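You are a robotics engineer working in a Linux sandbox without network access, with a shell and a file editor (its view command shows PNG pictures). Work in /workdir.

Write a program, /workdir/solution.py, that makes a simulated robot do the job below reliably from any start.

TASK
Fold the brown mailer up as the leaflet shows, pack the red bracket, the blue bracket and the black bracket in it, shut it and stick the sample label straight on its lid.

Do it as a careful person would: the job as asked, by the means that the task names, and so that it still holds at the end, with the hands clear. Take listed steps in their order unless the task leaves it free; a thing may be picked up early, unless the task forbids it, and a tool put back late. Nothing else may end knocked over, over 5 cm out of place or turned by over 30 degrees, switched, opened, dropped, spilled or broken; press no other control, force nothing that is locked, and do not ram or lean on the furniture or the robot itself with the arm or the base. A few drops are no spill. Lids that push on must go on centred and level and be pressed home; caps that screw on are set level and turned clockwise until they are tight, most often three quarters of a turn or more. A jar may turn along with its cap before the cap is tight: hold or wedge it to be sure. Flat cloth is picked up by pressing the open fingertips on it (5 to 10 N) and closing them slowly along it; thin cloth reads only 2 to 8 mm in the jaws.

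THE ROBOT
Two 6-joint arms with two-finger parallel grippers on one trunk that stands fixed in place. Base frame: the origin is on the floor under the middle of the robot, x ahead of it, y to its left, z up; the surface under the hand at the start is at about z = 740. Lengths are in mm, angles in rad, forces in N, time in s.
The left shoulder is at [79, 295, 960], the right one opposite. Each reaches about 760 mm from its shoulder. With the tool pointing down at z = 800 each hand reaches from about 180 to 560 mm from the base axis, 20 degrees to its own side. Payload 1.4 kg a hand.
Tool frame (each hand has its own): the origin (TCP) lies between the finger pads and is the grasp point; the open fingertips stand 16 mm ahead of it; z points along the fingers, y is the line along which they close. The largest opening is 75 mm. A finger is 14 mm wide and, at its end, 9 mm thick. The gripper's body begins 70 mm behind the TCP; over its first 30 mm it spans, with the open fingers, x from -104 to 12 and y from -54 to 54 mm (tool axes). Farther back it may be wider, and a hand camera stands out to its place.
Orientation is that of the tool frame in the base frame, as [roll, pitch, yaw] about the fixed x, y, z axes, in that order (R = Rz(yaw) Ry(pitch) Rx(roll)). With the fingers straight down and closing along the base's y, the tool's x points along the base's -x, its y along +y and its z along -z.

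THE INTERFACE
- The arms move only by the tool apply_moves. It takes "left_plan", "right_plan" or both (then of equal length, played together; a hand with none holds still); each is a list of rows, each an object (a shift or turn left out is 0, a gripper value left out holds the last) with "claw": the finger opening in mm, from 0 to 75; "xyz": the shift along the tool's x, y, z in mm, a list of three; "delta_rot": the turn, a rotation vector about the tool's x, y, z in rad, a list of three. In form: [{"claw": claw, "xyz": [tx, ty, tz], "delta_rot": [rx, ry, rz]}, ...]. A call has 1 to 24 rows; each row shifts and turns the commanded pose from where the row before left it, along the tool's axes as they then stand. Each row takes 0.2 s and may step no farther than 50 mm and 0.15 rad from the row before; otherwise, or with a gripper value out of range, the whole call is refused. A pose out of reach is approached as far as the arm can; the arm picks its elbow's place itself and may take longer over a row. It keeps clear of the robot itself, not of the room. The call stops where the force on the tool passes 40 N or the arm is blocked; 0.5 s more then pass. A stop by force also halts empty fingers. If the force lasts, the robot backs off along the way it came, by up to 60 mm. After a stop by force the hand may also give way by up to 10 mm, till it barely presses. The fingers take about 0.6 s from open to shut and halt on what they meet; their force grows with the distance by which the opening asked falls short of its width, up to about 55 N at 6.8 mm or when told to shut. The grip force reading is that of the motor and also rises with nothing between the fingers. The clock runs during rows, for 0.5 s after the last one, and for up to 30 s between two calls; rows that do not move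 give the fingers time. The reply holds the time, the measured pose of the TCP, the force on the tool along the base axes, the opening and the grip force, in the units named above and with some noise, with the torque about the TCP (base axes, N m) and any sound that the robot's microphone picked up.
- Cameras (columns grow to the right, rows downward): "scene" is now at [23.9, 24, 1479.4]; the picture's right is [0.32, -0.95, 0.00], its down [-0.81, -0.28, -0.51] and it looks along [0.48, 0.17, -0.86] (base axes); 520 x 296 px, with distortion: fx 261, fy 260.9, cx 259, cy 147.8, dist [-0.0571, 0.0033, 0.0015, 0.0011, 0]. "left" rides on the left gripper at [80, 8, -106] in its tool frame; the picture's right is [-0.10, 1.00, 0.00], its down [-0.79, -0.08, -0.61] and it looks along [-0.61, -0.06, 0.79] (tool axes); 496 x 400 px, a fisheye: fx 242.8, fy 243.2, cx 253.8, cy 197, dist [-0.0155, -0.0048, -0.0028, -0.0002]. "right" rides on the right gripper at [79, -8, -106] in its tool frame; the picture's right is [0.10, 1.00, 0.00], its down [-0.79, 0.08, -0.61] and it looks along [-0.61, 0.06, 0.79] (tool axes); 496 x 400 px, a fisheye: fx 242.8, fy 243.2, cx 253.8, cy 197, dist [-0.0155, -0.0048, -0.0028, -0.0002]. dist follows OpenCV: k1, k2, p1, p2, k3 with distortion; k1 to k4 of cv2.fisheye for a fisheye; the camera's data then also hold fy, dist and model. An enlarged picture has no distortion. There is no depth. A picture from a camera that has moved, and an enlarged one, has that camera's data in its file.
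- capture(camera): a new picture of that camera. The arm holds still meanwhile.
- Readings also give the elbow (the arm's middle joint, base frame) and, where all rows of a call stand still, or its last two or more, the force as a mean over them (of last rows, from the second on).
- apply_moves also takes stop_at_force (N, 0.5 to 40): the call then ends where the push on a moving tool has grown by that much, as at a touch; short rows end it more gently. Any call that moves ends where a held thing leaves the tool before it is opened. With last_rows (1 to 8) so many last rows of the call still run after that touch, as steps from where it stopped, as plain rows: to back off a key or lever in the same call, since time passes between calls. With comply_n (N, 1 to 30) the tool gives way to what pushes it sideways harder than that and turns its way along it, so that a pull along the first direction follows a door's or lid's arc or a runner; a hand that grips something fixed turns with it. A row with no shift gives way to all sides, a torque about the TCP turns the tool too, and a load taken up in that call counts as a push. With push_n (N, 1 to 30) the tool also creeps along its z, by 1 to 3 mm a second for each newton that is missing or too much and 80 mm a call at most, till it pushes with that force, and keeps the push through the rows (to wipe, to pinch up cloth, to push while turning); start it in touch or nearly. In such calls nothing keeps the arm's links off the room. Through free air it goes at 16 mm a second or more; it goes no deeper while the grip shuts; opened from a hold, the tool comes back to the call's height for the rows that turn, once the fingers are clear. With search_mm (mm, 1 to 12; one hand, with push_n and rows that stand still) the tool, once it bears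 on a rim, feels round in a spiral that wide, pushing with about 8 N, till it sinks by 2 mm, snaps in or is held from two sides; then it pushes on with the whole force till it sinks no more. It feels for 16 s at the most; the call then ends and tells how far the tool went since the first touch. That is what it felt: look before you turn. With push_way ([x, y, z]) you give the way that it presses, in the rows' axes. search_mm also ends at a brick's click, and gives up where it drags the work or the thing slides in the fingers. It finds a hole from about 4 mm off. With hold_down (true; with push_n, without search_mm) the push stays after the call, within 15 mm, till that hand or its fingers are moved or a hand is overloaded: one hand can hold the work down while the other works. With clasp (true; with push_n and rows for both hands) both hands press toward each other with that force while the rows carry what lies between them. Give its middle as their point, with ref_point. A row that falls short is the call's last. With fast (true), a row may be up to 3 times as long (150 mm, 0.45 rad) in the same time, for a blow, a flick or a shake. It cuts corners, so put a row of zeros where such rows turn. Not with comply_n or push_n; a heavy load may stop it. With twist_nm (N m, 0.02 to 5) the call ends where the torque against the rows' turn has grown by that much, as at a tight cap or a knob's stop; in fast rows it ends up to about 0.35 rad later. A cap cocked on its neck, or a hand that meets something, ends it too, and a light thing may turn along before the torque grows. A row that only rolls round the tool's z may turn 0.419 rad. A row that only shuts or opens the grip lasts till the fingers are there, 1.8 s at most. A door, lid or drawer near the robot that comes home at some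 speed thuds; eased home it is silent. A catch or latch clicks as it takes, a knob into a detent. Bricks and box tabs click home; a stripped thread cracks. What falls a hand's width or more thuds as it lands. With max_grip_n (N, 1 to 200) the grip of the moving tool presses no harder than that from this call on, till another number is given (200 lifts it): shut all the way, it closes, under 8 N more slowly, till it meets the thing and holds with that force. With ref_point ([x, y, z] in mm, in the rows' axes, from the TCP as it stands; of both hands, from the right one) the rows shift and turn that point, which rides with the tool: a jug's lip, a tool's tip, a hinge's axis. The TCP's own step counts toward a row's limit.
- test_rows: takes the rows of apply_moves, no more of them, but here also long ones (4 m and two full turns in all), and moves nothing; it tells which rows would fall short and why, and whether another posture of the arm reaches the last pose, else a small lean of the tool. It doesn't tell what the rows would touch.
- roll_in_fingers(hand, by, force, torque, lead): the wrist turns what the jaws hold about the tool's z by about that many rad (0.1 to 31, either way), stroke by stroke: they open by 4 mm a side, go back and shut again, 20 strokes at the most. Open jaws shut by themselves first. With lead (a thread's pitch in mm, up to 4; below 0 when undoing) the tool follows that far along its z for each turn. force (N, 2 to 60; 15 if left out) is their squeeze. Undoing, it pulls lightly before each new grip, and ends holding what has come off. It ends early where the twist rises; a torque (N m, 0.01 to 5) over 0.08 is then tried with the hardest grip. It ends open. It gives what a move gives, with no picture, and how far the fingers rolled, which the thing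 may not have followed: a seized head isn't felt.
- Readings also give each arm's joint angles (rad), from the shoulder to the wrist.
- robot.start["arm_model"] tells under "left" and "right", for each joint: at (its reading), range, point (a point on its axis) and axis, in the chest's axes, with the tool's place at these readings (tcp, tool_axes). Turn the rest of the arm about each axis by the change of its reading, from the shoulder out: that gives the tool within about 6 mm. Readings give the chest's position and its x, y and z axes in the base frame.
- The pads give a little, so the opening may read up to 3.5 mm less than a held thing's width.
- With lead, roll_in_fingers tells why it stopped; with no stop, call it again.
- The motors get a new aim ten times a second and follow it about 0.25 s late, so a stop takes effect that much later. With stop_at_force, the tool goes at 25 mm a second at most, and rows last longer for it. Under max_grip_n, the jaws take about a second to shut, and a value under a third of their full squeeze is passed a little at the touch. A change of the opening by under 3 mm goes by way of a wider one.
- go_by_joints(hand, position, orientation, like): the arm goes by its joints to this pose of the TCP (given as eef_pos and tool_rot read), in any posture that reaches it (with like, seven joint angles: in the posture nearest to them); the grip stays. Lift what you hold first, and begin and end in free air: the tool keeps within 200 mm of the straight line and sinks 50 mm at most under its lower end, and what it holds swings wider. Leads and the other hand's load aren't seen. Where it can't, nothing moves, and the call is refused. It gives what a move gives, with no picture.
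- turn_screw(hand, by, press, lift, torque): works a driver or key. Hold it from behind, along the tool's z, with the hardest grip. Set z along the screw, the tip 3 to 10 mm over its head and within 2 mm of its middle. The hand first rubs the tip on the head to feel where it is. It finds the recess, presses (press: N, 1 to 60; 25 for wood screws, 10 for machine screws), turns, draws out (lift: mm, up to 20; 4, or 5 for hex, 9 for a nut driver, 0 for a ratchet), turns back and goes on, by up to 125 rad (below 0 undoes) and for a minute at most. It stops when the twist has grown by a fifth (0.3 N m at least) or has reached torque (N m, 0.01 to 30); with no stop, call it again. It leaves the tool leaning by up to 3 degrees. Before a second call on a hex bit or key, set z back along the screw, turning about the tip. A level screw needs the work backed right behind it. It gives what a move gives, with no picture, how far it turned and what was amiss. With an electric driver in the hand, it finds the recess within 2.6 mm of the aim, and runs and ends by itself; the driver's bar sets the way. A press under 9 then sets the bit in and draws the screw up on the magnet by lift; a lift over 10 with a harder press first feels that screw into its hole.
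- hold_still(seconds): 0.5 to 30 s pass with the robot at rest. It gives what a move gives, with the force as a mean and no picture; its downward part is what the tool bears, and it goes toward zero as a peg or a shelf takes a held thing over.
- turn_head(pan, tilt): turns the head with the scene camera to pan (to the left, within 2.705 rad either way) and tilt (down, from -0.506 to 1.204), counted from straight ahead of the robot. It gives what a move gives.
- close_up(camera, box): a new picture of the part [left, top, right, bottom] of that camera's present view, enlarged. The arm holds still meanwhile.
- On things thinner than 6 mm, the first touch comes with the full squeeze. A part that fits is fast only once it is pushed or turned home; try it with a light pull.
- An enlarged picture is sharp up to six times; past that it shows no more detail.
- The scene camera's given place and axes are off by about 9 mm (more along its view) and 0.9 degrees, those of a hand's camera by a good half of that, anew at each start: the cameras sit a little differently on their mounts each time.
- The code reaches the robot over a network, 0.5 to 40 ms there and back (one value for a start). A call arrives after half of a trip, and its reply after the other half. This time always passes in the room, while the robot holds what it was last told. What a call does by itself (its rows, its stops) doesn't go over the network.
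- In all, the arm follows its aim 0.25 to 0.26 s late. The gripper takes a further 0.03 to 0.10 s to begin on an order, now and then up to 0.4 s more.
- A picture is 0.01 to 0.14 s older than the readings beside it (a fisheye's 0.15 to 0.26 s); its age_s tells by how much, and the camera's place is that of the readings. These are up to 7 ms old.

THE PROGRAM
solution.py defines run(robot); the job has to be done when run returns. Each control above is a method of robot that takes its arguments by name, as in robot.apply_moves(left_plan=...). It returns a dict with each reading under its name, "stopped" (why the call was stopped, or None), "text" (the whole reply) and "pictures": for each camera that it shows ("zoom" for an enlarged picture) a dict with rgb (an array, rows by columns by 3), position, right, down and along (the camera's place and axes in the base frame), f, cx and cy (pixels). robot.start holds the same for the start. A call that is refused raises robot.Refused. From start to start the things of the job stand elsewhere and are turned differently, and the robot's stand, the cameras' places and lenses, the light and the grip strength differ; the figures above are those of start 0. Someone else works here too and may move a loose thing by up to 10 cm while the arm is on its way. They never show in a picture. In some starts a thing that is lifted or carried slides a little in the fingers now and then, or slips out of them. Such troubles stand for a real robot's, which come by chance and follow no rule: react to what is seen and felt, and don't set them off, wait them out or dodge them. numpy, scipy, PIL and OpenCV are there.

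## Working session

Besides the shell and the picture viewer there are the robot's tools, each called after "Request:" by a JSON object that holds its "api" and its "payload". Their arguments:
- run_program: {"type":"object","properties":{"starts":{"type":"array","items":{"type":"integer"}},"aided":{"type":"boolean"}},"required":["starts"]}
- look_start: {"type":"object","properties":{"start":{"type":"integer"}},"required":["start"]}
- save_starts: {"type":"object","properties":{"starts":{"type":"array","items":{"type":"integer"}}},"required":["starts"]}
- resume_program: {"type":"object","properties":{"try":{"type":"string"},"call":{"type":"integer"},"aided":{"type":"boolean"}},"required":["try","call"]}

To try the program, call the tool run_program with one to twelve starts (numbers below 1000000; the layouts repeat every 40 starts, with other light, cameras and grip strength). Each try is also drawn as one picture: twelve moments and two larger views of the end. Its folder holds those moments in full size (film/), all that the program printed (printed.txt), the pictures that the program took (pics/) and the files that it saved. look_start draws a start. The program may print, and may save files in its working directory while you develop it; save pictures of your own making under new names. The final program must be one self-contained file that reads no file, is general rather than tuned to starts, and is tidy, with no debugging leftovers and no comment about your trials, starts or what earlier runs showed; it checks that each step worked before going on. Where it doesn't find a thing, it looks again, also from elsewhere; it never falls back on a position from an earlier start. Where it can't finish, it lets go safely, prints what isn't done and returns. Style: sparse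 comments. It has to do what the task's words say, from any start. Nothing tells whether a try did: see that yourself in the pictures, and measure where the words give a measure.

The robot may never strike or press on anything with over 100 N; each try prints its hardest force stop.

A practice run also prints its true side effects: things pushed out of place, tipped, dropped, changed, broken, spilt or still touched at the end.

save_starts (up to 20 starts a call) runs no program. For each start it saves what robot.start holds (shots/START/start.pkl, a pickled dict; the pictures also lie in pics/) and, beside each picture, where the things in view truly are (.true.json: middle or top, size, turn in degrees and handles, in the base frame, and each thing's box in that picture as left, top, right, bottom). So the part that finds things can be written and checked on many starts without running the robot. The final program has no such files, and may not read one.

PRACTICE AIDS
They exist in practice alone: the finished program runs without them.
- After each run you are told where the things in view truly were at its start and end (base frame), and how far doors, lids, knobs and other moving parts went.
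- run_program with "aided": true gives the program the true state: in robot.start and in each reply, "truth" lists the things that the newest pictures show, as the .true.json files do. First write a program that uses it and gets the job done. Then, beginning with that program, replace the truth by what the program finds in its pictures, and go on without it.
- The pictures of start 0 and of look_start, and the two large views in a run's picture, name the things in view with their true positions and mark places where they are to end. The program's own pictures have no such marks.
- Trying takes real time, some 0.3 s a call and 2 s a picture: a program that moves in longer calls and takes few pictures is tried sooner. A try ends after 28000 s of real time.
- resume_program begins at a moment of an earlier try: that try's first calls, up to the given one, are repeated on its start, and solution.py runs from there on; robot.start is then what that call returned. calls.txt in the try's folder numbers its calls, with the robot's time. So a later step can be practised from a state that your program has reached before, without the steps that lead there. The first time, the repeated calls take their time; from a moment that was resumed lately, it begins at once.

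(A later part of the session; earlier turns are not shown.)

```bash
cd /workdir && cat src/g_ways.py | sed -n 1,330p
```

```text
# ---------------------------------------------------------------- attitudes and contacts

def attitude(camera, toward=0, tilt=0):
    """Fingers down with the camera standing out to one bearing, then pointed toward another (degrees)."""
    return tipped(Z, toward) @ tipped(-Y, tilt) @ tipped(Z, np.subtract(camera, toward) - 180) @ DOWN


def options(*values):
    """Every combination of the values, as one array for each of them."""
    return vec(*product(*values)).T


def attitudes(cameras, towards, tilts):
    return attitude(*vec(*[(c, a, t) for c in cameras for t in tilts for a in (towards if t else [0])]).T)


ATTITUDES = attitudes(range(0, 360, 18), range(0, 360, 20), (0, 12, 23, 33, 43))
STEEPNESS = (1 + ATTITUDES[:, 2, 2]) * 4
LEVEL = np.concatenate([attitudes((a, a + 180), [a], (8, 18, 26, 34, 42)) for a in range(0, 360, 15)])


def xyz(x, y, z):
    return np.stack(np.broadcast_arrays(x, y, z), -1).astype(float)


def tip_at(r, point, tip=TIP):
    """Poses with these attitudes that have a point of the tool at a point."""
    return stack(r, point - (r @ tip[..., None])[..., 0])


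def tip_corners(r, claw):
    return vec(*[(x, s * (claw / 2 + y), 16) for x in (-6, 8) for y in (0, 9) for s in (-1, 1)]) @ r.swapaxes(-1, -2)


def touching(r, claw, point, push):
    """Poses with the fingertips centred on a point as they come up to it along push."""
    tips = tip_corners(r, claw)
    middle = tips.mean(-2)
    return stack(r, point - middle - push * ((tips - middle[..., None, :]) @ push).max(-1)[..., None])


def standing(r, claw, point, push=0 * Z):
    """As touching, but with the fingertips' lowest corner at the point's height."""
    poses = touching(r, claw, point, push)
    poses[..., 2, 3] = point[..., 2] - tip_corners(r, claw)[..., 2].min(-1)
    return poses


def on_edge(r, point, y):
    """Poses with the lower end of a fingertip's edge, at the tool's y, on a point."""
    return tip_at(r, point, xyz(np.where(r[..., 2, 0] > 0.05, -6, np.where(r[..., 2, 0] < -0.05, 8, 1)), y, 16))


def gripping(panel, point, slant=0, flip=1):
    """Poses with the tips closed on a point of a panel's frame, slanted in its plane toward its y."""
    r = tipped(Z, slant) @ np.c_[-Y, Z, -X] @ tipped(Z, 90 - 90 * np.asarray(flip))
    return panel @ tip_at(r, point)


def toward(r, direction):
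    """+1 where the tool's y has a part along a direction, else -1."""
    return np.sign(r[..., 1] @ direction)


# ---------------------------------------------------------------- ways to raise the front and back walls

WALL = LID_Y - WALL_Y
SPRING = 0.58  # the share of a fold that a crease keeps


def prying(box, hand):
    """One finger stands on the base while the other presses on the front wall's edge and rolls up with it."""
    rolls = (14,) if box.angles["front"] < 4 else (18, 22, 26, 30, 34)
    x, slant, camera, roll = options((-66, -44, 44, 66), (-28, -14, 0, 14, 28), (0, 180), rolls)
    ways = Ways(hand, np.abs(slant) / 7 + np.abs(x) / 40 - roll / 3)
    upright = tipped(Y, slant) @ attitude(camera)

    def pose(angle, claw):
        return box.pose @ on_edge(tipped(-X, angle) @ upright, xyz(x, 21 - WALL_Y, CARD),
                                  toward(upright, Y) * (claw / 2 + 9))

    ways.pose, ways.roll, ways.heel = pose, roll, xyz(1, toward(upright, Y) * 42, 16)
    ways.add(shifted(pose(0, 75), Z * 40), 75)
    for angle, claw in ((0, 75), (roll / 2, 64), (roll, 56)):
        ways.add(pose(angle, claw), claw)
    return ways


def scooping(box, hand):
    """One finger slips under the raised front wall; the jaws shut and swing it upright."""
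    tilts = [t for t in (44, 36, 28, 20, 12, 4) if 55 <= t + box.angles["front"] <= 98] or [44]
    x, slant, camera, tilt = options((-68, -52, -36, 36, 52, 68), (-40, -27, -14, 0, 14, 27, 40), (0, 180), tilts)
    ways = Ways(hand, np.abs(slant) / 7 + np.abs(x) / 40 + (max(tilts) - tilt) / 6)
    upright = tipped(Y, slant) @ attitude(camera)
    r, angle = tipped(X, tilt) @ upright, rad(box.angles["front"])
    low = np.maximum(9 * np.sin(rad(tilt)), WALL * np.sin(angle) - 22)
    y = -WALL_Y - WALL * np.cos(angle) + (WALL * np.sin(angle) - low) * np.tan(rad(tilt))
    for out, back, claw in ((11, 60, 30), (11, 14, 30), (10, 0, 30), (-1, 0, 30), (-1, 0, 8)):
        ways.add(box.pose @ backed(on_edge(r, xyz(x, y - out, low), -toward(upright, Y) * claw / 2), back), claw)
    for lean in (tilt, tilt / 2, 0 * tilt):
        point = xyz(x, -WALL_Y, MID) + (WALL - 16) * xyz(0, -np.sin(rad(lean)), np.cos(rad(lean)))
        ways.add(box.pose @ tip_at(tipped(X, lean) @ upright, point), 0)
    return ways


def pinning(box, hand, spots, claw, folds, inward):
    """The open fingertips press the mailer to the bench, with the hand as far to its own side as may be."""
    s = SIDES[hand]
    poses = np.concatenate([standing(LEVEL, claw, vec(s * x, y, CARD)) for x, y in spots])
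    tips = np.abs(spread(poses, xyz(1, (-claw / 2 - 5, claw / 2 + 5), 16))).max(1)
    poses = poses[(tips[:, 0] < max(x for x, _ in spots) + 30) & (tips[:, 1] < 46 + 25 * (box.angles["back"] < 20))]
    aside = (s * spread(poses, hand_points(claw))[..., 0]).min(1)
    poses, aside = poses[aside > -40], aside[aside > -40]
    ways = Ways(hand, (s * poses[:, 0, 3] * inward - np.minimum(aside, 90) * 0.5) / 3)
    cloud = np.concatenate([box.bent(angles).raised() for angles in [{}] + folds])
    ways.add(box.pose @ backed(poses, 40), claw, cloud)
    ways.add(box.pose @ poses, claw, cloud, push=-14 * Z)
    return ways


def sweeping(box, hand):
    """The closed fingers push the front wall over toward the base."""
    ways, start = Weave(hand, STEEPNESS), box.angles["front"]
    rest, r = box.raised(chain("front")), box.pose[:3, :3] @ ATTITUDES
    for k, angle in enumerate([start] * 3 + [a for a in (70, 90, 110, 125, 137) if a > start + 10] + [147]):
        bent = box.bent({"front": angle})
        push, own = bent.frame("front")[:3, 2], bent.cloud(chain("front"))
        point = at(bent.frame("front"), (43, SIDES[hand] * 22, -MID))
        poses, near = touching(r, 0, point - push * 12 * (k < 2), push), np.linalg.norm(own - point, axis=1) < 35
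        ways.add(backed(poses, 50 * (k == 0)), 0, np.r_[rest, own[~near] + push * 4], own[near],
                 17 * unit(push - Z) if angle == 147 else push * np.clip(0.5 * k - 1, 0, 2))
    return ways


def carrying(box, hand, name="front"):
    """A grip on a standing wall from above."""
    y, slant, flip = options((-58, -28, 28, 58), (-40, -22, 0, 22, 40), (1, -1))
    ways = Ways(hand, np.abs(slant) / 10 + np.abs(y) / 20)
    poses, rest = gripping(box.frame(name), xyz(38, y, 0), slant, flip), box.cloud(but=[name])
    ways.add(backed(poses, 45), 26, rest)
    ways.add(poses, 26, rest)
    return ways


def heeled(box, side, angle=15):
    """The blank tilted about its far rear rim, so that the back ear on one side stands off the bench."""
    s = SIDES[side]
    return box.moved(box.pose @ hinge(vec(-s * END_X, 50.8, 0), unit([0.4 * s, 0.92, 0]), -s * rad(angle)))


def heeling(box, side):
    ways = carrying(box, other(side))
    poses = ways.steps[1][0]
    tilted = heeled(box, side)
    poses = tilted.pose @ inv(box.pose) @ poses
    ways.add(poses, 0)
    ways.add(backed(poses, 55), 30)
    ways.cost = ways.cost + SIDES[side] * (inv(box.pose) @ ways.steps[1][0])[:, 0, 3] / 15
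    return ways


# The back wall's fold, the base's pitch, the held ear's fold, and the push downward.
RAISE = ((0, 25, 0, 0), (30, 25, 0, 0), (60, 22, 0, 0), (90, 17, 0, 0), (110, 15, 0, 0), (124, 12, 0, 0))
CRUSH = ((135, 6, -10, 1), (142, 2, -22, 2), (149, 0, -32, 3), (130, 8, -20, 0))
RELAX = ((115, 14, -18, 0), (100, 14, -14, 0), (86, 10, -10, 0))


def pitched(box, back, pitch):
    return box.bent({"back": back}).moved(box.pose @ hinge(vec(0, -WALL_Y, 0), X, rad(pitch)))


def levering(box, side):
    """The flat back ear is the handle by which the back wall is folded against the bench."""
    s, ear = SIDES[side], side + " back ear"
    slant, = options((22, 25, 28, 32))
    ways = Ways(side, np.abs(slant - 28) / 3)

    def grip(state, angle):
        return gripping(state.bent({ear: angle}).frame(ear), vec(29, 16 * s, 0), slant * s, s)

    first = grip(heeled(box, side), 12) if box.angles["back"] < 30 else grip(box, box.angles[ear])
    ways.add(backed(first, 60), 60)
    ways.add(first, 60)
    for back, pitch, angle, force in tuple(row for row in RAISE if row[0] > box.angles["back"] - 5) + CRUSH + RELAX:
        ways.add(grip(pitched(box, back, pitch), angle), 0, push=-Z * force)
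    ways.add(backed(ways.steps[-1][0], 50), 24)
    return ways


def crushing(box, hand):
    """The closed fingers bear down on the back wall while the other hand holds it folded over."""
    r = box.pose[:3, :3] @ attitudes(range(0, 360, 24), range(0, 360, 45), (0, 14, 28))
    ways = Ways(hand, (1 + r[:, 2, 2]) * 12)
    for (back, pitch, *_), force, off in zip(RAISE[-1:] * 2 + CRUSH + CRUSH[-1:], (0, 0, 3, 8, 14, 0, 0), (50, 4, 0, 0, 0, 4, 50)):
        bent = pitched(box, back, pitch)
        push, wall = bent.frame("back")[:3, 2], bent.cloud(["back"])
        point = at(bent.frame("back"), (41, -SIDES[hand] * 30, -MID)) + off * unit(Z - push)
        ways.add(touching(r, 0, point, push), 0, bent.raised(["back"]), wall, force * unit(push - Z))
    return ways


# ---------------------------------------------------------------- ways to close a side

def tucking(box, side, name, last=143):
    """The closed fingers sweep an ear in, low above the base."""
    ways, start = Weave(side, STEEPNESS), box.angles[name]
    rest, r = box.raised([name]), box.pose[:3, :3] @ ATTITUDES
    for k, angle in enumerate([start] * 3 + [a for a in (30, 60, 90, 115, 132) if a > start + 10] + [last]):
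        bent = box.bent({name: angle})
        push, own = unit(bent.frame(name)[:3, 2] * (1, 1, 0)), bent.cloud([name])
        point = at(bent.frame(name), (np.interp(angle, (0, 60), (43, 39)), 0, -MID))
        point[2] = TABLE + np.interp(angle, (100, 135), (12, 6))
        poses = standing(r, 0, point - push * 8 * (k < 2), push)
        ways.add(backed(poses, 50 * (k == 0)), 0, np.r_[rest, own[own[:, 2] > point[2] + 30] + push * 4], own,
                 push * min(0.3 * k, 1.2) * (k > 1))
    return ways


EARS = {side: [side + " front ear", side + " back ear"] for side in SIDES}


def flap(side):
    return chain(side + " outer")


# The trailing finger's place (x, z), the opening, the pushes inward and down.
CURL = ((229, 22, 75, 0, 0), (228, 0, 75, 0, 5), (207, 0, 75, 2.5, 6), (213, 0, 75, 10, 4), (211, 16, 75, 10, 0),
        (205, 31, 75, 9, 0), (194, 44, 66, 7, 0), (178, 52, 50, 4, 0), (160, 54, 32, 2, 0), (142, 48, 26, 1.5, 0),
        (175, 52, 55, 0, 0), (197, 54, 72, 0, 0), (200, 100, 72, 0, 0))


def curling(box, side, effort=1.0):
    """One finger's pad walks the side flap's end up and in, which breaks its upper creases."""
    s = SIDES[side]
    lean, = options((15, 24, 33))
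    ways, r = Ways(side, lean / 6), tipped(X, lean) @ tipped(Y, s * 5) @ attitude(-90)
    inward, rest = -s * box.pose[:3, 0], box.raised(flap(side))
    for x, z, claw, force, down in CURL:
        ways.add(box.pose @ tip_at(r, vec(s * x, -3, z), vec(8, toward(r[0], s * X) * claw / 2, 16)), claw,
                 rest if x > 170 else NOTHING, push=inward * force * effort - Z * down)
    return ways


def lifting(box, side):
    """A grip on the inner wall lifts the outer one, which breaks its crease."""
    s = SIDES[side]
    slant, = options((20, 30, 40))
    ways, inward = Ways(side, np.abs(slant - 28) / 4), -s * box.pose[:3, 0]

    def grip(outer, slope):
        bent = box.bent({side + " outer": outer, side + " top": slope - outer - 3, side + " inner": 3})
        return gripping(bent.frame(side + " inner"), vec(30, -5 * s, 0), -slant * s, s)

    start, slope = box.angles[side + " outer"], np.clip(sum(box.angles[name] for name in flap(side)), 50, 80)
    ways.add(backed(grip(start, slope), 50), 45)
    ways.add(grip(start, slope), 45)
    for outer, slope in ((max(20, start), 64), (max(40, start), 68), (60, 74), (72, 80)):
        ways.add(grip(outer, slope), 0, push=3 * (Z * np.cos(rad(outer)) + inward * np.sin(rad(outer))))
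    ways.add(grip(40, 66), 0)
    ways.add(backed(grip(40, 66), 45), 40)
    return ways


def nudging(box, side, wall):
    """The closed fingers push a leaning wall upright from outside; the back wall by a wing of its lid."""
    s, start = SIDES[side], box.angles[wall]
    name, spot, past = ("front", (43, s * 60, -MID), 3) if wall == "front" else (side + " wing", (36, s * 6, -MID), 8)
    ways, r = Weave(side, STEEPNESS), box.pose[:3, :3] @ ATTITUDES
    for angle, back, ahead, force in ((start, 50, -14, 0), (start, 0, -14, 0), (94, 0, past, 1)):
        bent = box.bent({wall: angle})
        push, point, cloud = bent.frame(name)[:3, 2], at(bent.frame(name), spot), bent.raised()
        near = np.linalg.norm(cloud - point, axis=1) < 40
        poses = backed(touching(r, 0, point + push * ahead, push), back)
        ways.add(poses, 0, cloud[~near] + push * max(ahead, 0), cloud[near] + push * max(ahead, 0), push * force)
    return ways


# The trailing finger's place (x, z), the opening, the leans outward and forward, the pushes inward and down.
ROLL = ((230, 70, 70, 42, 20, 0, 0), (230, 17, 70, 42, 20, 0, 0), (200, 16, 70, 42, 18, 0, 0),
        (165, 16, 70, 42, 15, 0.5, 0), (139, 24, 62, 42, 15, 0.5, 0), (112, 40, 50, 42, 15, 0.5, 0),
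        (96, 44, 50, 42, 18, 0.5, 0), (96, 44, 50, 30, 22, 0.5, 0), (96, 44, 50, 18, 28, 0.5, 1),
        (96, 40, 47, 8, 30, 0.5, 2), (96, 33, 41, 3, 30, 0.5, 3), (96, 24, 31, 2, 30, 0.5, 2),
        (96, 13, 24, 0, 30, 0.5, 1))
CLICK = ((97, 9, 11, -4, 30, 0, 0), (99, 12, 24, -2, 30, 0, 0), (99, 30, 24, -3, 30, 0, 0), (99, 30, 12, -6, 30, 0, 0),
         (97, 14, 12, -6, 30, 0, 8), (99, 12, 24, -2, 30, 0, 0))
LEAVE = ((104, 22, 60, 0, 30, 0, 0), (108, 84, 60, 0, 30, 0, 0))


def clamping(box, side):
    """A light grip on a finished side wall."""
    s = SIDES[side]
    y, slant, flip = options((-36, -24, -8, 8), (12, 18, 24, 30, 36, 44), (1, -1))
    ways, wall = Ways(side, np.abs(y) / 12 + slant / 24), flap(side) + EARS[side]
    poses = box.pose @ tip_at(tipped(X, slant) @ attitude(-90 * flip), xyz(s * 90, y, 20))
    ways.add(backed(poses, 60), 30, box.raised(wall))
    ways.add(poses, 30, box.raised(wall))
    ways.grip = 6.5
    return ways


def seating(box, side):
    """The closed fingertips press on the top of a rolled wall."""
    forward, lean = options((10, 20, 30, 40), (0, 12))
    ways, s = Ways(side, forward / 10 + lean / 4), SIDES[side]
    poses = box.pose @ standing(tipped(X, forward) @ tipped(Y, s * lean) @ attitude(-90), 0, vec(s * 90, -6, 61))
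    for up, force in ((30, 0), (0, 0), (0, 16), (0, 0), (30, 0)):
        ways.add(shifted(poses, Z * up), 0, box.raised(flap(side) + EARS[side]), push=-Z * force)
    return ways


def rolling(box, side):
    """One finger raises the outer wall while the other rolls the inner wall over it."""
    s = SIDES[side]
    extra, = options((0, 5, 10))
    ways = Ways(side, extra / 3)
    for x, z, claw, lean, forward, force, down in ROLL + CLICK + LEAVE:
        r = tipped(X, forward + extra) @ tipped(Y, s * lean) @ attitude(-90)
        y = -np.tan(rad(30)) * max(z - 44, 0) * (x < 200)
        ways.add(box.pose @ tip_at(r, vec(s * x, y, z), vec(8, toward(r[0], s * X) * claw / 2, 16)), claw,
                 push=-s * box.pose[:3, 0] * force - Z * down)
    return ways


# ---------------------------------------------------------------- ways to fold and shut the lid

def lid_attitudes(box, side, slant, swing, flip):
    """Fingers pointing inward along the lid's plane and closing across it."""
    s = SIDES[side]
```

```bash
cd /workdir && cat src/f_plan.py; cat src/b_rig.py
```

```text
# ---------------------------------------------------------------- the hand's bulk

AMPLE = 28  # gaps are not told apart beyond this


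class Block:
    """A convex piece of the hand, from its rectangular sections (z, x from, x to, y from, y to)."""

    def __init__(self, *sections):
        corners = vec(*[(x, y, z) for z, x0, x1, y0, y1 in sections for x in (x0, x1) for y in (y0, y1)])
        self.corners = corners
        self.faces = np.unique(ConvexHull(corners).equations.round(5), axis=0).astype(np.float32)
        edges = [(k, k ^ bit) for k in range(len(corners)) for bit in (1, 2)] + list(enumerate(range(4, len(corners))))
        points = np.concatenate([np.linspace(corners[a], corners[b], 2 + int(np.ptp(corners[[a, b]], axis=0).max() / 38))
                                 for a, b in edges])
        self.points = points[np.unique((points / 13).round(), axis=0, return_index=True)[1]]

    def distance(self, points):
        """The least gap to each of a stack of clouds, given as (x, y, z) by clouds by points."""
        low, high = self.corners.min(0) - AMPLE, self.corners.max(0) + AMPLE
        near = np.logical_and.reduce([(p > a) & (p < b) for p, a, b in zip(points, np.float32(low), np.float32(high))])
        found = np.full(near.shape, AMPLE, np.float32)
        found[near] = (self.faces[:, :3] @ points[:, near] + self.faces[:, 3:]).max(0)
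        return found.min(1)


FINGER = [Block((16, -6, 8, 0, 9), (0, -22, 8, 0, 10), (-32, -56, 8, 0, 17)),
          Block((-32, -56, 8, 0, 17), (-50, -90, 8, 0, 26), (-66, -90, 8, 0, 28))]
BODY = [Block((-58, -92, 10, -44, 44), (-70, -104, 12, -54, 54), (-126, -102, 11, -56, 56)),
        Block((-96, 0, 100, -28, 28), (-140, 0, 108, -28, 28)),
        Block((-120, -80, -8, -36, 36), (-205, -84, -4, -40, 40))]

# Balls (x, y, z, radius) that stand for the hand, the two wrist links and the forearm.
BALLS = [vec(*b) for b in (
    [(-6, -3, -77, 19), (-66, 6, -68, 11), (-98, -35, -100, 8), (-100, 35, -98, 6), (-50, -35, -97, 9),
     (-44, 39, -99, 9), (-18, -54, -113, 6), (-12, 35, -97, 8), (-44, 4, -146, 34), (91, 0, -124, 10), (39, 2, -124, 4)],
    [(-2, 0, 2, 38), (66, 0, -9, 39)],
    [(0, -28, 13, 35), (2, 31, 12, 33), (68, 0, 83, 37), (-29, 0, 37, 9)],
    [(-53, 0, 0, 32), (-121, 0, 0, 29)])]
RADII = np.concatenate(BALLS)[:, 3]
LINKS = slice(len(BALLS[0]), None)
NOTHING = np.zeros((0, 3))


def spread(poses, points):
    """Where points of the tool are at each of a stack of poses."""
    return points @ poses[..., :3, :3].swapaxes(-1, -2) + poses[..., None, :3, 3]


def hand_points(claw):
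    finger = np.concatenate([b.points for b in FINGER]) + Y * claw / 2
    return np.concatenate([finger, finger * (1, -1, 1)] + [b.points for b in BODY])


def balls(arm, poses):
    q = arm.ik(inv(arm.shoulder(arm.error)) @ poses)
    bearing, pitch, fore = -arm.side * q[..., 0], q[..., 1:4].sum(-1), q[..., 1:3].sum(-1) - CROOK
    out = np.stack([np.cos(bearing), np.sin(bearing), 0 * bearing], -1)
    pivot = np.cross(Z, out)
    link = np.sin(pitch)[..., None] * out + np.cos(pitch)[..., None] * Z
    along = np.sin(fore)[..., None] * out + np.cos(fore)[..., None] * Z
    swing = np.cross(link, pivot)
    x, y, z, p = np.moveaxis(poses[..., :3, :], -1, 0)
    wrist = p + WRIST[0] * x + WRIST[2] * z
    frames = [(p, x, y, z), (wrist, swing, np.cross(z, swing), z),
              (wrist - 74 * link, swing, pivot, link), (wrist - 74 * link, along, pivot, np.cross(along, pivot))]
    return np.concatenate([o[..., None, :] + b[:, :3] @ np.stack(axes, -2) for b, (o, *axes) in zip(BALLS, frames)], -2)


def posture(arm):
    """An arm's balls where the robot takes it to be, and where it is told to be."""
    return balls(arm, np.array([arm.fk(arm.q), arm.command]))


def as_read(arm, poses):
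    return arm.fk(arm.solve(poses))


def apart(a, b):
    """The least gap between each of the arm postures a and all of the postures b."""
    b = b[np.isfinite(b).all((1, 2))]
    b, radii = b.reshape(-1, 3), np.tile(RADII, len(b))
    squares = (a * a).sum(-1)[..., None] + (b * b).sum(-1) - 2 * a @ b.T
    return ((np.sqrt(np.maximum(squares, 0)) - radii).min(-1, initial=999) - RADII).min(-1)


def gaps(poses, claw, cloud):
    """How far the fingers, and the rest of the hand, stay from a cloud at each of the poses."""
    found, cloud = np.full((2, len(poses)), 99.0), np.float32(np.c_[cloud, np.ones(len(cloud))].T)
    for first in range(0, len(poses) if cloud.size else 0, 64):
        points = np.float32(np.linalg.inv(poses[first:first + 64])[:, :3].swapaxes(0, 1)) @ cloud
        found[1, first:first + 64] = np.min([b.distance(points) for b in BODY], 0)
        points[1] = np.abs(points[1]) - claw / 2
        found[0, first:first + 64] = np.min([b.distance(points) for b in FINGER], 0)
    return found


# ---------------------------------------------------------------- what stands about

class Bench:
    """The bench's front edge, and blocks (pose of the middle, half sizes) around all that must not be touched."""

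    def __init__(self):
        self.front = 0.0
        self.blocks = {}

    def put(self, name, pose, xs, ys, zs):
        limits = vec(xs, ys, zs)
        self.blocks[name] = pose @ frame(p=limits.mean(1)), np.ptp(limits, axis=1) / 2

    def without(self, *names):
        bench = Bench()
        bench.front, bench.blocks = self.front, {name: block for name, block in self.blocks.items() if name not in names}
        return bench

    def solids(self, *names):
        return [np.maximum(at(pose, half * vec(*product((-1, 1), repeat=3))), (-9999, -9999, TABLE))
                for name, (pose, half) in self.blocks.items() if name in names]

    def distance(self, points, radii=0.0, but=()):
        """The least gap to the blocks for each of a stack of point sets."""
        least, points = np.full(len(points), 50.0), np.ascontiguousarray(np.moveaxis(points, -1, 0), np.float32)
        low, high = points.min(2).T - np.max(radii) - 50, points.max(2).T + np.max(radii) + 50
        for name, (pose, half) in self.blocks.items():
            extent = np.abs(pose[:3, :3]) @ half
            near = ((low < pose[:3, 3] + extent) & (high > pose[:3, 3] - extent)).all(1)
            if name not in but and near.any():
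                local = np.tensordot(np.float32(pose[:3, :3].T), points[:, near] - np.float32(pose[:3, 3, None, None]), 1)
                beyond = np.abs(local) - np.float32(half[:, None, None])
                found = np.sqrt((np.maximum(beyond, 0) ** 2).sum(0)) + np.minimum(beyond.max(0), 0)
                least[near] = np.minimum(least[near], (found - radii).min(1))
        return least


def trunk_gap(points):
    x, y, z = np.moveaxis(points, -1, 0)
    return np.minimum(*[np.hypot(np.maximum(a, 0), np.maximum(b, 0)) + np.minimum(np.maximum(a, b), 0)
                        for a, b in ((x - 166, z - 864), (x - 88, np.minimum(np.abs(y) - 240, z - 1000)))])


def reach(arm, poses):
    """How far, in mm, each pose is from the limits of the arm's reach."""
    q = arm.solve(poses)
    free = np.minimum(np.minimum(arm.margin(q), 2.5 - q[..., 2]) * 150, 64 * (q[..., 2] - CROOK) ** 2) - 3
    return np.where(free > 0, free, -99)


def told(arm, poses, pushes):
    """Where the arm has to be told to go to press at these poses, and how far that stretches it."""
    q = np.nan_to_num(arm.solve(poses))
    more = arm.strain(q, pushes)
    stretch = arm.stretch(q, q + more)
    return arm.truly(q + more / np.maximum(stretch, 1)[:, None]), stretch


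def postures(arm, legs):
    """The postures that an arm will pass through, or be told to, along legs."""
    poses, _, pushes = map(np.array, zip(*legs))
    return balls(arm, as_read(arm, np.r_[poses, told(arm, poses, pushes)[0]]))


def leeway(arm, bench, poses, claw, mate=None, but=(), push=0 * Z):
    """The least room that each pose leaves to the arm's limits, the trunk, the clutter and the other arm."""
    free = reach(arm, poses)
    k = np.flatnonzero(free > 0)
    if len(k):
        b, hand = balls(arm, poses[k]), spread(poses[k], hand_points(claw))
        found = [free[k], bench.distance(hand, 4, but), bench.distance(b[:, LINKS], RADII[LINKS] + 4)]
        stances = [(poses[k], b, hand)]
        if np.abs(push).max() > 3:
            orders, stretch = told(arm, poses[k], np.broadcast_to(push, (len(poses), 3))[k])
            found.append(125 - 100 * stretch)
            stances.append((orders, balls(arm, orders), spread(orders, hand_points(claw))))
        for stance, b, hand in stances:
            found += [(trunk_gap(b) - RADII).min(1), trunk_gap(hand).min(1)]
            if mate is not None:
                found.append(0.7 * apart(balls(arm, as_read(arm, stance)), mate) - 4)
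        free[k] = np.nan_to_num(np.min(found, 0), nan=-99)
    return free


def elbow_room(poses, claw, cloud, touched):
    """The least room that each pose leaves to the bench top and the mailer. The fingers may meet `touched`."""
    upper = hand_points(claw)
    free = (poses[:, 2, :3] @ upper[upper[:, 2] < -20].T).min(1) + poses[:, 2, 3] - TABLE
    k = np.flatnonzero(free > -5)
    fingers, body = gaps(poses[k], claw, touched)
    free[k] = np.min([free[k], body, np.where(fingers > 0, 99, 12 + 4 * fingers), *gaps(poses[k], claw, cloud)], 0)
    return free


def link_room(arm, poses, cloud):
    """The least room that the wrist and forearm leave to the mailer."""
    centres, cloud = balls(arm, poses)[:, LINKS], cloud[cloud[:, 2] > TABLE + 40][::2]
    squares = (centres * centres).sum(-1)[..., None] + (cloud * cloud).sum(-1) - 2 * centres @ cloud.T
    return (np.sqrt(np.abs(squares.min(-1, initial=1e4))) - RADII[LINKS]).min(1)


# ---------------------------------------------------------------- choosing among ways to move

class Ways:
    """Ways for a hand to do one thing: each step has a stack of tool poses, one for each way."""

    def __init__(self, hand, cost=0.0, but=()):
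        self.hand, self.cost, self.but, self.steps, self.grip = hand, cost, but, [], 0
        self.helper, self.together = None, slice(None)

    def helped(self, helper, together=slice(None)):
        """Names ways for the other hand, one of which has to fit in beside these steps."""
        self.helper, self.together = helper, together
        return self

    def add(self, poses, claw, cloud=NOTHING, touched=NOTHING, push=0 * Z):
        self.steps.append((poses, claw, cloud, touched, push))

    def rooms(self, arm, bench, mate, steps):
        free = np.full(len(steps[0][0]), 99.0)
        for poses, claw, _, _, push in steps:
            k = np.flatnonzero(free > -12)
            free[k] = np.minimum(free[k], leeway(arm, bench, poses[k], claw, mate, self.but, push))
        for poses, claw, cloud, touched, _ in steps:
            k = np.flatnonzero(free > -12)
            free[k] = np.min([free[k], elbow_room(poses[k], claw, cloud, touched), link_room(arm, poses[k], cloud) + 3], 0)
        return free

    def straying(self, near):
        """A cost for starting away from where the hand is."""
        return 0 if near is None else np.minimum(np.linalg.norm((self.steps[0][0] - near) * (20, 20, 20, 0.1), axis=(1, 2)), 6)

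    def scores(self, free, near=None):
        return np.minimum(free, 8) + np.minimum(free, 24) / 4 + 3 * np.minimum(free, 0) - self.cost - self.straying(near)

    def shared(self, rig, bench, steps, helping, free, order):
        """The room that is left to both hands, for the first few ways of an order."""
        left = np.full(len(free), -99.0)
        for k in order:
            if free[k] > left.max() < 10:
                mate = postures(rig[self.hand], [(poses[k], claw, push) for poses, claw, _, _, push in steps[self.together]])
                left[k] = min(free[k], self.helper.rooms(rig[self.helper.hand], bench, mate, helping).max())
        return left

    def choose(self, rig, bench, mate=None, near=None):
        """Notes the best way's number, legs, room and score."""
        free = self.rooms(rig[self.hand], bench, mate, self.steps)
        if self.helper:
            free = self.shared(rig, bench, self.steps, self.helper.steps, free, np.argsort(-self.scores(free, near))[:12])
        scores = self.scores(free, near)
        self.way = k = np.argmax(scores)
        self.room, self.score = free[k], scores[k]
        self.legs = [(poses[k], claw, push) for poses, claw, _, _, push in self.steps]
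        return self

    def groups(self):
        return [self.steps]

    @cached_property
    def sample(self):
        """Some of the ways that keep clear of the mailer itself."""
        samples = []
        for steps in self.groups():
            order, own = np.random.default_rng(0).permutation(len(steps[0][0])), np.zeros(0)
            while len(own) < len(order) and (own >= 4).sum() < 48:
                some = order[len(own):len(own) + 256]
                own = np.r_[own, np.min([elbow_room(poses[some], *more[:3]) for poses, *more in steps], 0)]
            samples.append(order[:len(own)][own >= min(own.max() - 4, 4)][:48])
        return samples

    def placed(self, rig, bench, shifts, floor):
        """The room of the best way, with the mailer moved by each of the shifts."""
        least = np.full(len(shifts), 99.0)
        for steps, good in zip(self.groups(), self.sample):
            best = np.full(len(shifts), -99.0)
            for some in np.split(good, [6]):
                live = np.flatnonzero((least > floor) & (best < np.minimum(least, 18)))
                free = np.full((len(live), len(some)), 99.0)
                for check in (lambda poses, *_: reach(rig[self.hand], poses),
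                              lambda poses, claw, push: leeway(rig[self.hand], bench, poses, claw, None, self.but, push)):
                    for poses, claw, _, _, push in steps:
                        n, k = np.nonzero(free > np.maximum(best[live], floor)[:, None])
                        free[n, k] = np.minimum(free[n, k], check(shifts[live[n]] @ poses[some[k]], claw,
                                                                  shifts[live[n], :3, :3] @ push))
                best[live] = np.maximum(best[live], free.max(1, initial=-99))
            least = np.minimum(least, best)
        for n in np.flatnonzero(least > floor) if self.helper else ():
            steps, helping = self.sampled(shifts[n]), self.helper.sampled(shifts[n])
            free = self.rooms(rig[self.hand], bench, None, steps)
            least[n] = self.shared(rig, bench, steps, helping, free, np.argsort(-free)[:4]).max()
        return least

    def sampled(self, shift):
        return [(shift @ poses[self.sample[0]], claw, NOTHING, NOTHING, shift[:3, :3] @ push) for poses, claw, _, _, push in self.steps]


class Weave(Ways):
    """A motion whose steps may each be taken in an attitude of its own."""

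    def groups(self):
        return [[step] for step in self.steps]

    def choose(self, rig, bench, mate=None, near=None):
        arm = rig[self.hand]
        frees = [self.rooms(arm, bench, mate, steps) for steps in self.groups()]
        total, before, trail = np.zeros(1), None, []
        for (poses, *_), free in zip(self.steps, frees):
            cost = np.maximum(16 - free, 0) ** 2 / 16 + self.cost + (0 if trail else self.straying(near))
            keep = np.argsort(cost)[:260]
            q = np.nan_to_num(arm.ik(poses[keep]), nan=9)
            turning = np.zeros(len(q)) if before is None else ((before[:, None] - q) ** 2 * (4, 2, 2, 2, 2, 1)).sum(-1)
            sums = total[:, None] + 8 * turning
            total, before = sums.min(0) + cost[keep], q
            trail.append((keep, sums.argmin(0)))
        k, picks = total.argmin(), []
        for keep, came in trail[::-1]:
            picks.insert(0, keep[k])
            k = came[k]
        self.room = self.score = min(free[k] for free, k in zip(frees, picks))
        self.legs = [(poses[k], claw, push) for (poses, claw, _, _, push), k in zip(self.steps, picks)]
        return self


PLACES = np.array([flat(x, y, rad(yaw)) for x in range(300, 541, 20) for y in range(-120, 341, 25)
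                   for yaw in range(-160, -29, 10)])
MISSES = np.array([flat(5 * x, 5 * y, rad(1.5 * x * y), 0) for x in (-1, 1) for y in (-1, 1)])


def distances(places, pose):
    """How far places lie from a pose, in mm, with turning counted in."""
    return np.linalg.norm((places - pose) * (110, 110, 0, 1), axis=(-2, -1))


def footing(bench, box, shifts):
    """The mailer's room among the clutter, and that of its base on the bench."""
    corners = spread(shifts, at(box.pose, list(product((-WALL_X, WALL_X), (-WALL_Y, WALL_Y), [0]))))
    cloud = box.cloud()
    cloud = cloud[np.unique((cloud / 36).round(), axis=0, return_index=True)[1]]
    cloud = spread(shifts, cloud)
    return np.min([corners[..., 0].min(1) - bench.front + 20, bench.distance(cloud, 6), trunk_gap(cloud).min(1)], 0)


def rate_places(rig, bench, places, states, needs, floor=0):
    """The least room that a stretch of work leaves if the mailer lies at each of the places."""
    shifts = places @ inv(states[0].pose)
    free = np.full(len(places), 99.0)
    for rate in ([lambda s, b=b: footing(bench, b, s) for b in states]
                 + [lambda s, w=w: w.placed(rig, bench, s, floor) for w in needs]):
        k = np.flatnonzero(free > floor)
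        if len(k):
            free[k] = np.minimum(free[k], rate(shifts[k]))
    return free


def slide(bench, box, place):
    """Poses along which the mailer can be slid to a place, and the room lacking on them."""
    middle = frame(p=at(inv(box.pose), box.cloud().mean(0)) * (1, 1, 0))
    start, end = (vec(*(t @ middle)[:2, 3], 200 * (wrap(yaw_of(t) + 1) - 1)) for t in (box.pose, place))
    rng, best = np.random.default_rng(0), (-np.inf,)
    for attempt in range(300):
        vias = [start + (end - start) * s + rng.normal(size=3) * 70 for s in np.sort(rng.random(min(attempt, 1 + attempt % 2)))]
        stations = [start] + vias + [end]
        line = np.concatenate([[start]] + [np.linspace(a, b, 2 + int(np.linalg.norm(b - a) / 22))[1:]
                                           for a, b in zip(stations, stations[1:])])
        poses = stack(turns(line[:, 2:] / 200 * Z), xyz(line[:, 0], line[:, 1], TABLE)) @ inv(middle)
        free = footing(bench, box, poses @ inv(box.pose))
        steps = np.arange(len(free))
        room = (free - np.min([free[0] + steps - 2, free[-1] + steps[::-1] - 2, 0 * steps + 8], 0)).min()
        best = max(best, (min(room, 0) - len(poses) / 20, poses, room), key=lambda b: b[0])
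        if best[2] >= 0 and (attempt == 0 or attempt > 60):
            break
    return best[1:]


# ---------------------------------------------------------------- through free air

def lifted(arm, pose, height):
    """Joints for a posture that high above a pose, drawn in toward the shoulder as far as need be."""
    inward = unit((arm.points[0] - pose[:3, 3]) * (1, 1, 0))
    q = arm.solve(np.array([shifted(pose, Z * height + inward * s) for s in np.arange(0, 200, 10)]))
    q = q[np.argmax(q[:, 2] > 0.7)] if (q[:, 2] > 0.7).any() else arm.q
    return np.clip(q, arm.limits[:, 0] + 0.08, arm.limits[:, 1] - 0.08)


def route(arm, bench, goal, claw, cloud, mate, but=(), high=False):
    """Tool poses along straight joint motions that keep clear of everything, and the room lacking on them."""
    start, end = arm.solve(arm.aim), arm.solve(goal)
    start = start if arm.margin(start) > 0 else arm.q
    if arm.margin(end) < 0:
        raise Failed("a pose is out of the %s arm's reach" % arm.hand)
    rng, rest, best = np.random.default_rng(0), arm.solve(home_pose(arm)), (-np.inf, None)
    heights = [(0, 0), (40, 40), (100, 40), (40, 100), (100, 100), (160, 160), (220, 220)]
    for attempt in range(70):
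        up, down = heights[attempt % 7]
        vias = [lifted(arm, arm.aim, up), lifted(arm, goal, down)] if up else []
        if attempt >= 7:
            middle = (start + end) / 2 if attempt % 2 else rest
            via = middle + rng.normal(size=6) * (0.2, 0.25, 0.25, 0.3, 0.35, 0.5) * (attempt > 20)
            vias.insert(len(vias) // 2, np.clip(via, arm.limits[:, 0] + 0.1, arm.limits[:, 1] - 0.1))
        stations = [start] + vias + [end]
        q = np.concatenate([np.linspace(a, b, 2 + int(np.abs((b - a) * (18, 18, 14, 11, 11, 11)).max()))[1:]
                            for a, b in zip(stations, stations[1:])])
        poses = arm.truly(q)
        ends = np.minimum(np.arange(len(q)) + 1, np.arange(len(q))[::-1])
        wanted, widest = np.minimum(ends * 6 - 4, 22), max(claw, arm.claw)
        score = (leeway(arm, bench, poses, widest, mate, but) - np.minimum(wanted, 14))[:-1].min(initial=9)
        if score > best[0]:
            free = np.min([elbow_room(poses, widest, cloud, NOTHING), elbow_room(poses, claw, cloud, NOTHING),
                           link_room(arm, poses, cloud), spread(poses, hand_points(widest))[..., 2].min(1) - TABLE,
                           (backed(poses, -85)[:, 2, 3] - TABLE - 60) if high else 99 + 0 * ends], 0)
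            best = max(best, (min(score, (free - wanted)[:-1].min(initial=9)), q), key=lambda b: b[0])
        if best[0] >= (0 if attempt < 14 else -5):
            break
    return [arm.truly(q) for q in best[1][:-1]] + [goal], best[0]


def home_pose(arm):
    return frame(attitude(180, 0, 22), (310, arm.side * 335, 1050))


# ---------------------------------------------------------------- the robot

DOWN = np.diag([-1.0, 1.0, -1.0])


class Eye:
    """What a camera's true mount (error[:6]) and lens (error[6:9]) have beyond the given ones."""

    def __init__(self, pic):
        self.pic = {k: v for k, v in pic.items() if k != "rgb"}
        self.tone = bench_tone(pic)
        self.nominal = np.eye(4)
        self.error = np.zeros(9)
        self.tips = [None, None]

    def corrected(self, pic, error=None):
        scale, du, dv = (self.error if error is None else error)[6:9]
        zoom = pic["f"] / self.pic["f"]
        return dict(pic, f=pic["f"] * (1 + scale), fy=pic.get("fy", pic["f"]) * (1 + scale),
                    cx=pic["cx"] + du * zoom, cy=pic["cy"] + dv * zoom)


class Rig:
    """Moves both hands along true poses and keeps track of what they were told."""

    def __init__(self, robot):
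        self.robot = robot
        self.arms = {h: Arm(h, robot.start) for h in HANDS}
        self.last, self.clicks = robot.start, 0
        self.eyes = {name: Eye(pic) for name, pic in robot.start["pictures"].items()}
        for hand, arm in self.arms.items():
            self.eyes[hand].nominal = inv(arm.fk(arm.q)) @ camera_pose(robot.start["pictures"][hand])

    def __getitem__(self, hand):
        return self.arms[hand]

    def call(self, name, **args):
        reply = getattr(self.robot, name)(**args)
        if "left_eef_pos" in reply:
            self.last = reply
            for arm in self.arms.values():
                arm.note(reply)
        self.clicks += sum(line.count("click") for line in reply["text"].splitlines() if line.startswith("heard"))
        return reply

    def wait(self, seconds):
        self.call("hold_still", seconds=seconds)

    def send(self, rows):
        """One call of rows, each a dict hand -> (commanded pose, opening)."""
        plans = {}
        for hand in rows[0]:
            arm = self[hand]
            plans[hand + "_plan"] = plan = []
            for pose, arm.claw in (row[hand] for row in rows):
                step = inv(arm.command) @ pose
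                shift, turn = step[:3, 3].round(1), rotvec(step[:3, :3]).round(3)
                plan.append({"xyz": shift.tolist(), "delta_rot": turn.tolist(), "claw": float(np.clip(arm.claw, 0, 75))})
                arm.command = arm.command @ frame(rot(turn), shift)
        return self.heed(self.call("apply_moves", **plans))

    def heed(self, reply):
        """Notes what a stop, or a pose not reached, has done to the commanded poses."""
        for hand, arm in self.arms.items():
            short = re.search(hand + r" hand out of reach.*?: row ([\d, ]+)\(.*?short by ([\d.]+) mm and ([\d.]+) rad", reply["text"])
            if short:
                arm.astray += len(short[1].split(",")) * (1 + float(short[2]) + 60 * float(short[3]))
            if reply["stopped"]:
                arm.command, arm.astray = arm.read, 0.0
        return reply

    def play(self, rows, restore=True):
        """Plays rows, and takes them up again where card has merely slid out of the fingers.
        Any stop relaxes both arms, so an idle hand has its push restored."""
        holds = {hand: (arm.command, arm.claw) for hand, arm in self.arms.items()}
        moving, slips = list(rows[0]), 0
        while rows:
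            batch, here = [], {hand: self[hand].command for hand in rows[0]}
            for row in rows:
                count = int(max(max(np.divide(gap(here[h], row[h][0]), (49, 0.147))) for h in row)) + 1
                batch += [{h: (blend(here[h], row[h][0], (k + 1) / count), row[h][1]) for h in row} for k in range(count)]
                here = {h: row[h][0] for h in row}
            reply, rows = self.send(batch[:24]), batch[24:]
            why = reply["stopped"] or ("a hand fell short" if max(self[hand].astray for hand in here) > 25 else "")
            if "left the tool" in why and slips < 4:
                done = int(re.search(r"in row (\d+)", reply["text"])[1])
                rows, slips = [dict(holds, **row) for row in batch[done - 1:]], slips + 1
            elif why:
                for hand in moving:
                    self[hand].forget()
                idle = {hand: hold for hand, hold in holds.items() if hand not in moving}
                if reply["stopped"] and idle and restore:
                    self.play([idle], False)
                raise (Stopped if reply["stopped"] else Failed)(why)

    def move(self, step=25.0, turn=0.12, rest=0, **ways):
        """ways: hand -> leg or legs; a leg is a true pose, or (pose, opening), or (pose, opening, push)."""
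        ways = {h: w if isinstance(w, list) else [w] for h, w in ways.items()}
        rows, here = [], {h: (self[h].aim, self[h].claw, self[h].push) for h in ways}
        for k in range(max(map(len, ways.values()))):
            goals = {}
            for hand, way in ways.items():
                leg = way[min(k, len(way) - 1)]
                leg = leg if isinstance(leg, tuple) else (leg,)
                goals[hand] = leg + (None, here[hand][1], np.zeros(3))[len(leg):]
            count = int(np.ceil(max(max(*np.divide(gap(here[h][0], goals[h][0]), (step, turn)), 1,
                                        np.linalg.norm(goals[h][2] - here[h][2]) / 4) for h in ways)))
            for s in np.arange(1, count + 1) / count:
                rows.append({})
                for hand in ways:
                    (a, ca, fa), (b, cb, fb) = here[hand], goals[hand]
                    rows[-1][hand] = self[hand].order(blend(a, b, s), fa + s * (fb - fa)), ca + s * (cb - ca)
            here = goals
        self.play(rows + rows[-1:] * rest)

    def go(self, hand, legs, step=6.0, turn=0.07, rest=1):
        self.move(step, turn, rest, **{hand: legs})

    def strive(self, hand, legs, *pace, **more):
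        """As go, for legs that bear on something. Tells whether the arm got through."""
        try:
            self.go(hand, legs, *pace, **more)
        except Stopped:
            return False
        return True

    def press(self, hand, leg, *pace, **more):
        """A leg that ends in a hard push; if that stops the arm, it is tried more gently."""
        pose, claw, push = leg
        if not any(self.strive(hand, (pose, claw, push * share), *pace, **more) for share in (1, 0.7, 0.45)):
            raise Stopped("the %s arm is held up" % hand)

    def settle(self, hand):
        """After a move through free air: allows for where the arm has come to rest."""
        arm = self[hand]
        arm.bias = np.clip(arm.bias + 0.8 * (arm.q - arm.want), -0.025, 0.025)

    def jump(self, hand, pose):
        arm = self[hand]
        q = arm.solve(pose)
        order = arm.fk(q)
        reply = self.call("go_by_joints", hand=hand, position=order[:3, 3].tolist(),
                          orientation=Rotation.from_matrix(order[:3, :3]).as_euler("xyz").tolist(),
                          like=np.insert(q, 2, 0).tolist())
        arm.command, arm.astray, arm.bias = order, 0.0, np.zeros(6)
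        self.heed(reply)
        arm.forget()

    def grip(self, hand, claw, rest=1):
        self.play([{hand: (self[hand].command, claw)}] * (1 + rest))

    def look(self, camera, box=None):
        if box is None:
            pic = self.call("capture", camera=camera)["pictures"][camera]
        else:
            pic = self.call("close_up", camera=camera, box=[int(b) for b in box])["pictures"]["zoom"]
        eye = self.eyes[camera]
        base = camera_pose(pic) if camera == "scene" else self[camera].pose @ eye.nominal
        view = View(eye.corrected(pic), base @ nudge(eye.error), eye.tone)
        view.raw, view.camera = pic, camera
        return view
```

```bash
cd /workdir && cat tr.sh; for a in "46 348 355" "46 470 487" "56 291 298" "44 451 458" "44 510 517" "52 406 423" "52 464 471" "42 555 562"; do set -- $a; echo "-- $a"; bash tr.sh 131_start$1 $2 $3; done
```

```text
awk -v a=$2 -v b=$3 '{n=substr($1,2)+0} n>=a && n<=b' runs/$1/trace.txt | sed 's/\[ */[/g; s/\. */ /g; s/ \]/]/g; s/-0\([] ]\)/0\1/g; s/ d0 t0//; s/  */ /g' | cut -c1-110
-- 46 348 355
#350 m l [-177 -10 5] err [-7 -11 -2] [-2 2 1] w75 3/75 g0 F11 
#351 m l [-134 3 54] err [-5 1 2] [0 1 1] w26 1/26 g1 F6 
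#352 w l [-134 4 55] err [-5 1 2] [0 1 1] w26 1/26 g1 F4 
#353 m l [-165 3 109] err [-1 2 2] [0 0 0] w71 7/72 g0 F4 
-- 46 470 487
#472 m r [179 -13 4] err [10 -14 -3] [-3 -2 0] w74 4/75 g1 F13 
#473 m l [-88 -11 17] err [4 -4 -3] [-1 -1 0] w9 1/6 g21 F14 
#474 w l [-88 -11 17] err [4 -4 -3] [-1 -1 0] w9 1/6 g22 F15 
#475 m l [-88 -11 17] err [3 -4 -3] [-1 -1 0] w9 1/6 g21 F15 
#482 m r [180 -13 4] err [10 -14 -3] [-3 -2 0] w75 0/75 g0 F13 
#483 m l [-92 -11 17] err [3 -4 -3] [-1 -1 1] w9 1/6 g22 F16 
#484 w l [-92 -10 17] err [3 -4 -3] [-1 -1 1] w9 1/6 g22 F15 
#485 m l [-93 -11 16] err [2 -5 -4] [-1 -1 1] w9 1/6 g22 F15 
-- 56 291 298
#293 m l [-184 -7 4] err [-14 -9 -2] [-2 3 1] w74 2/75 g0 F11 
#294 m l [-132 1 51] err [-3 -2 -1] [-1 1 0] w26 7/26 g0 F3 
#295 w l [-132 1 51] err [-3 -2 -1] [-1 1 0] w26 4/26 g0 F3 
#296 m l [-163 2 106] err [1 0 0] [0 0 0] w72 1/72 g0 F1 
-- 44 451 458
#453 m r [200 -10 5] err [30 -12 -1] [-3 -6 0] w74 2/75 g0 F15 
#454 m l [-84 4 16] err [6 -4 -4] [-1 -1 0] w9 2/6 g24 F14 
#455 w l [-84 4 16] err [6 -4 -4] [-1 -1 0] w9 2/6 g24 F15 
#456 m l [-85 4 16] err [4 -4 -4] [-1 -1 0] w9 2/6 g24 F14 
-- 44 510 517
#512 m r [186 -12 3] err [17 -14 -3] [-3 -2 0] w75 2/75 g0 F10 
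#513 m l [-82 -11 18] err [7 -3 -2] [-1 -2 1] w9 0/6 g18 F14 
#514 w l [-83 -11 18] err [7 -3 -2] [-1 -2 1] w9 0/6 g18 F15 
#515 m l [-84 -11 18] err [6 -3 -2] [-1 -2 1] w9 0/6 g18 F15 
-- 52 406 423
#408 m r [195 0 5] err [26 -2 -1] [-1 -5 -1] w74 2/75 g0 F15 
#409 m l [-76 -9 4] err [-5 -3 -3] [-1 2 0] w35 8/36 g0 F20 
#410 w l [-76 -9 4] err [-5 -3 -3] [-1 2 0] w35 8/36 g0 F19 
#411 m l [-77 -9 4] err [-6 -3 -3] [-1 2 0] w35 8/36 g0 F21 
#418 m r [184 -3 3] err [14 -5 -2] [-2 -2 0] w75 2/75 g0 F10 
#419 m l [-77 -9 4] err [-5 -3 -3] [0 2 0] w35 8/36 g0 F19 
#420 w l [-77 -9 4] err [-5 -3 -3] [0 2 0] w35 8/36 g0 F19 
#421 m l [-78 -8 5] err [-6 -2 -2] [0 2 0] w35 8/36 g0 F19 
-- 52 464 471
#466 m r [191 -8 5] err [22 -10 -1] [-2 -4 0] w74 2/75 g0 F13 
#467 m l [-75 -9 5] err [-3 -3 -2] [-1 2 0] w36 0/36 g0 F20 
#468 w l [-75 -9 5] err [-3 -3 -2] [-1 2 0] w36 0/36 g0 F21 
#469 m l [-75 -8 5] err [-4 -2 -2] [-1 2 0] w36 0/36 g0 F19 
-- 42 555 562
#557 m r [190 -10 4] err [21 -12 -2] [-3 -3 -1] w74 9/75 g1 F10 
#558 m l [-85 -26 18] err [7 2 -2] [0 -2 1] w8 6/6 g35 F13 
#559 w l [-85 -26 18] err [7 2 -2] [0 -2 1] w8 6/6 g36 F14 
#560 m l [-85 -25 18] err [7 2 -2] [0 -2 1] w8 6/6 g36 F14 
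```

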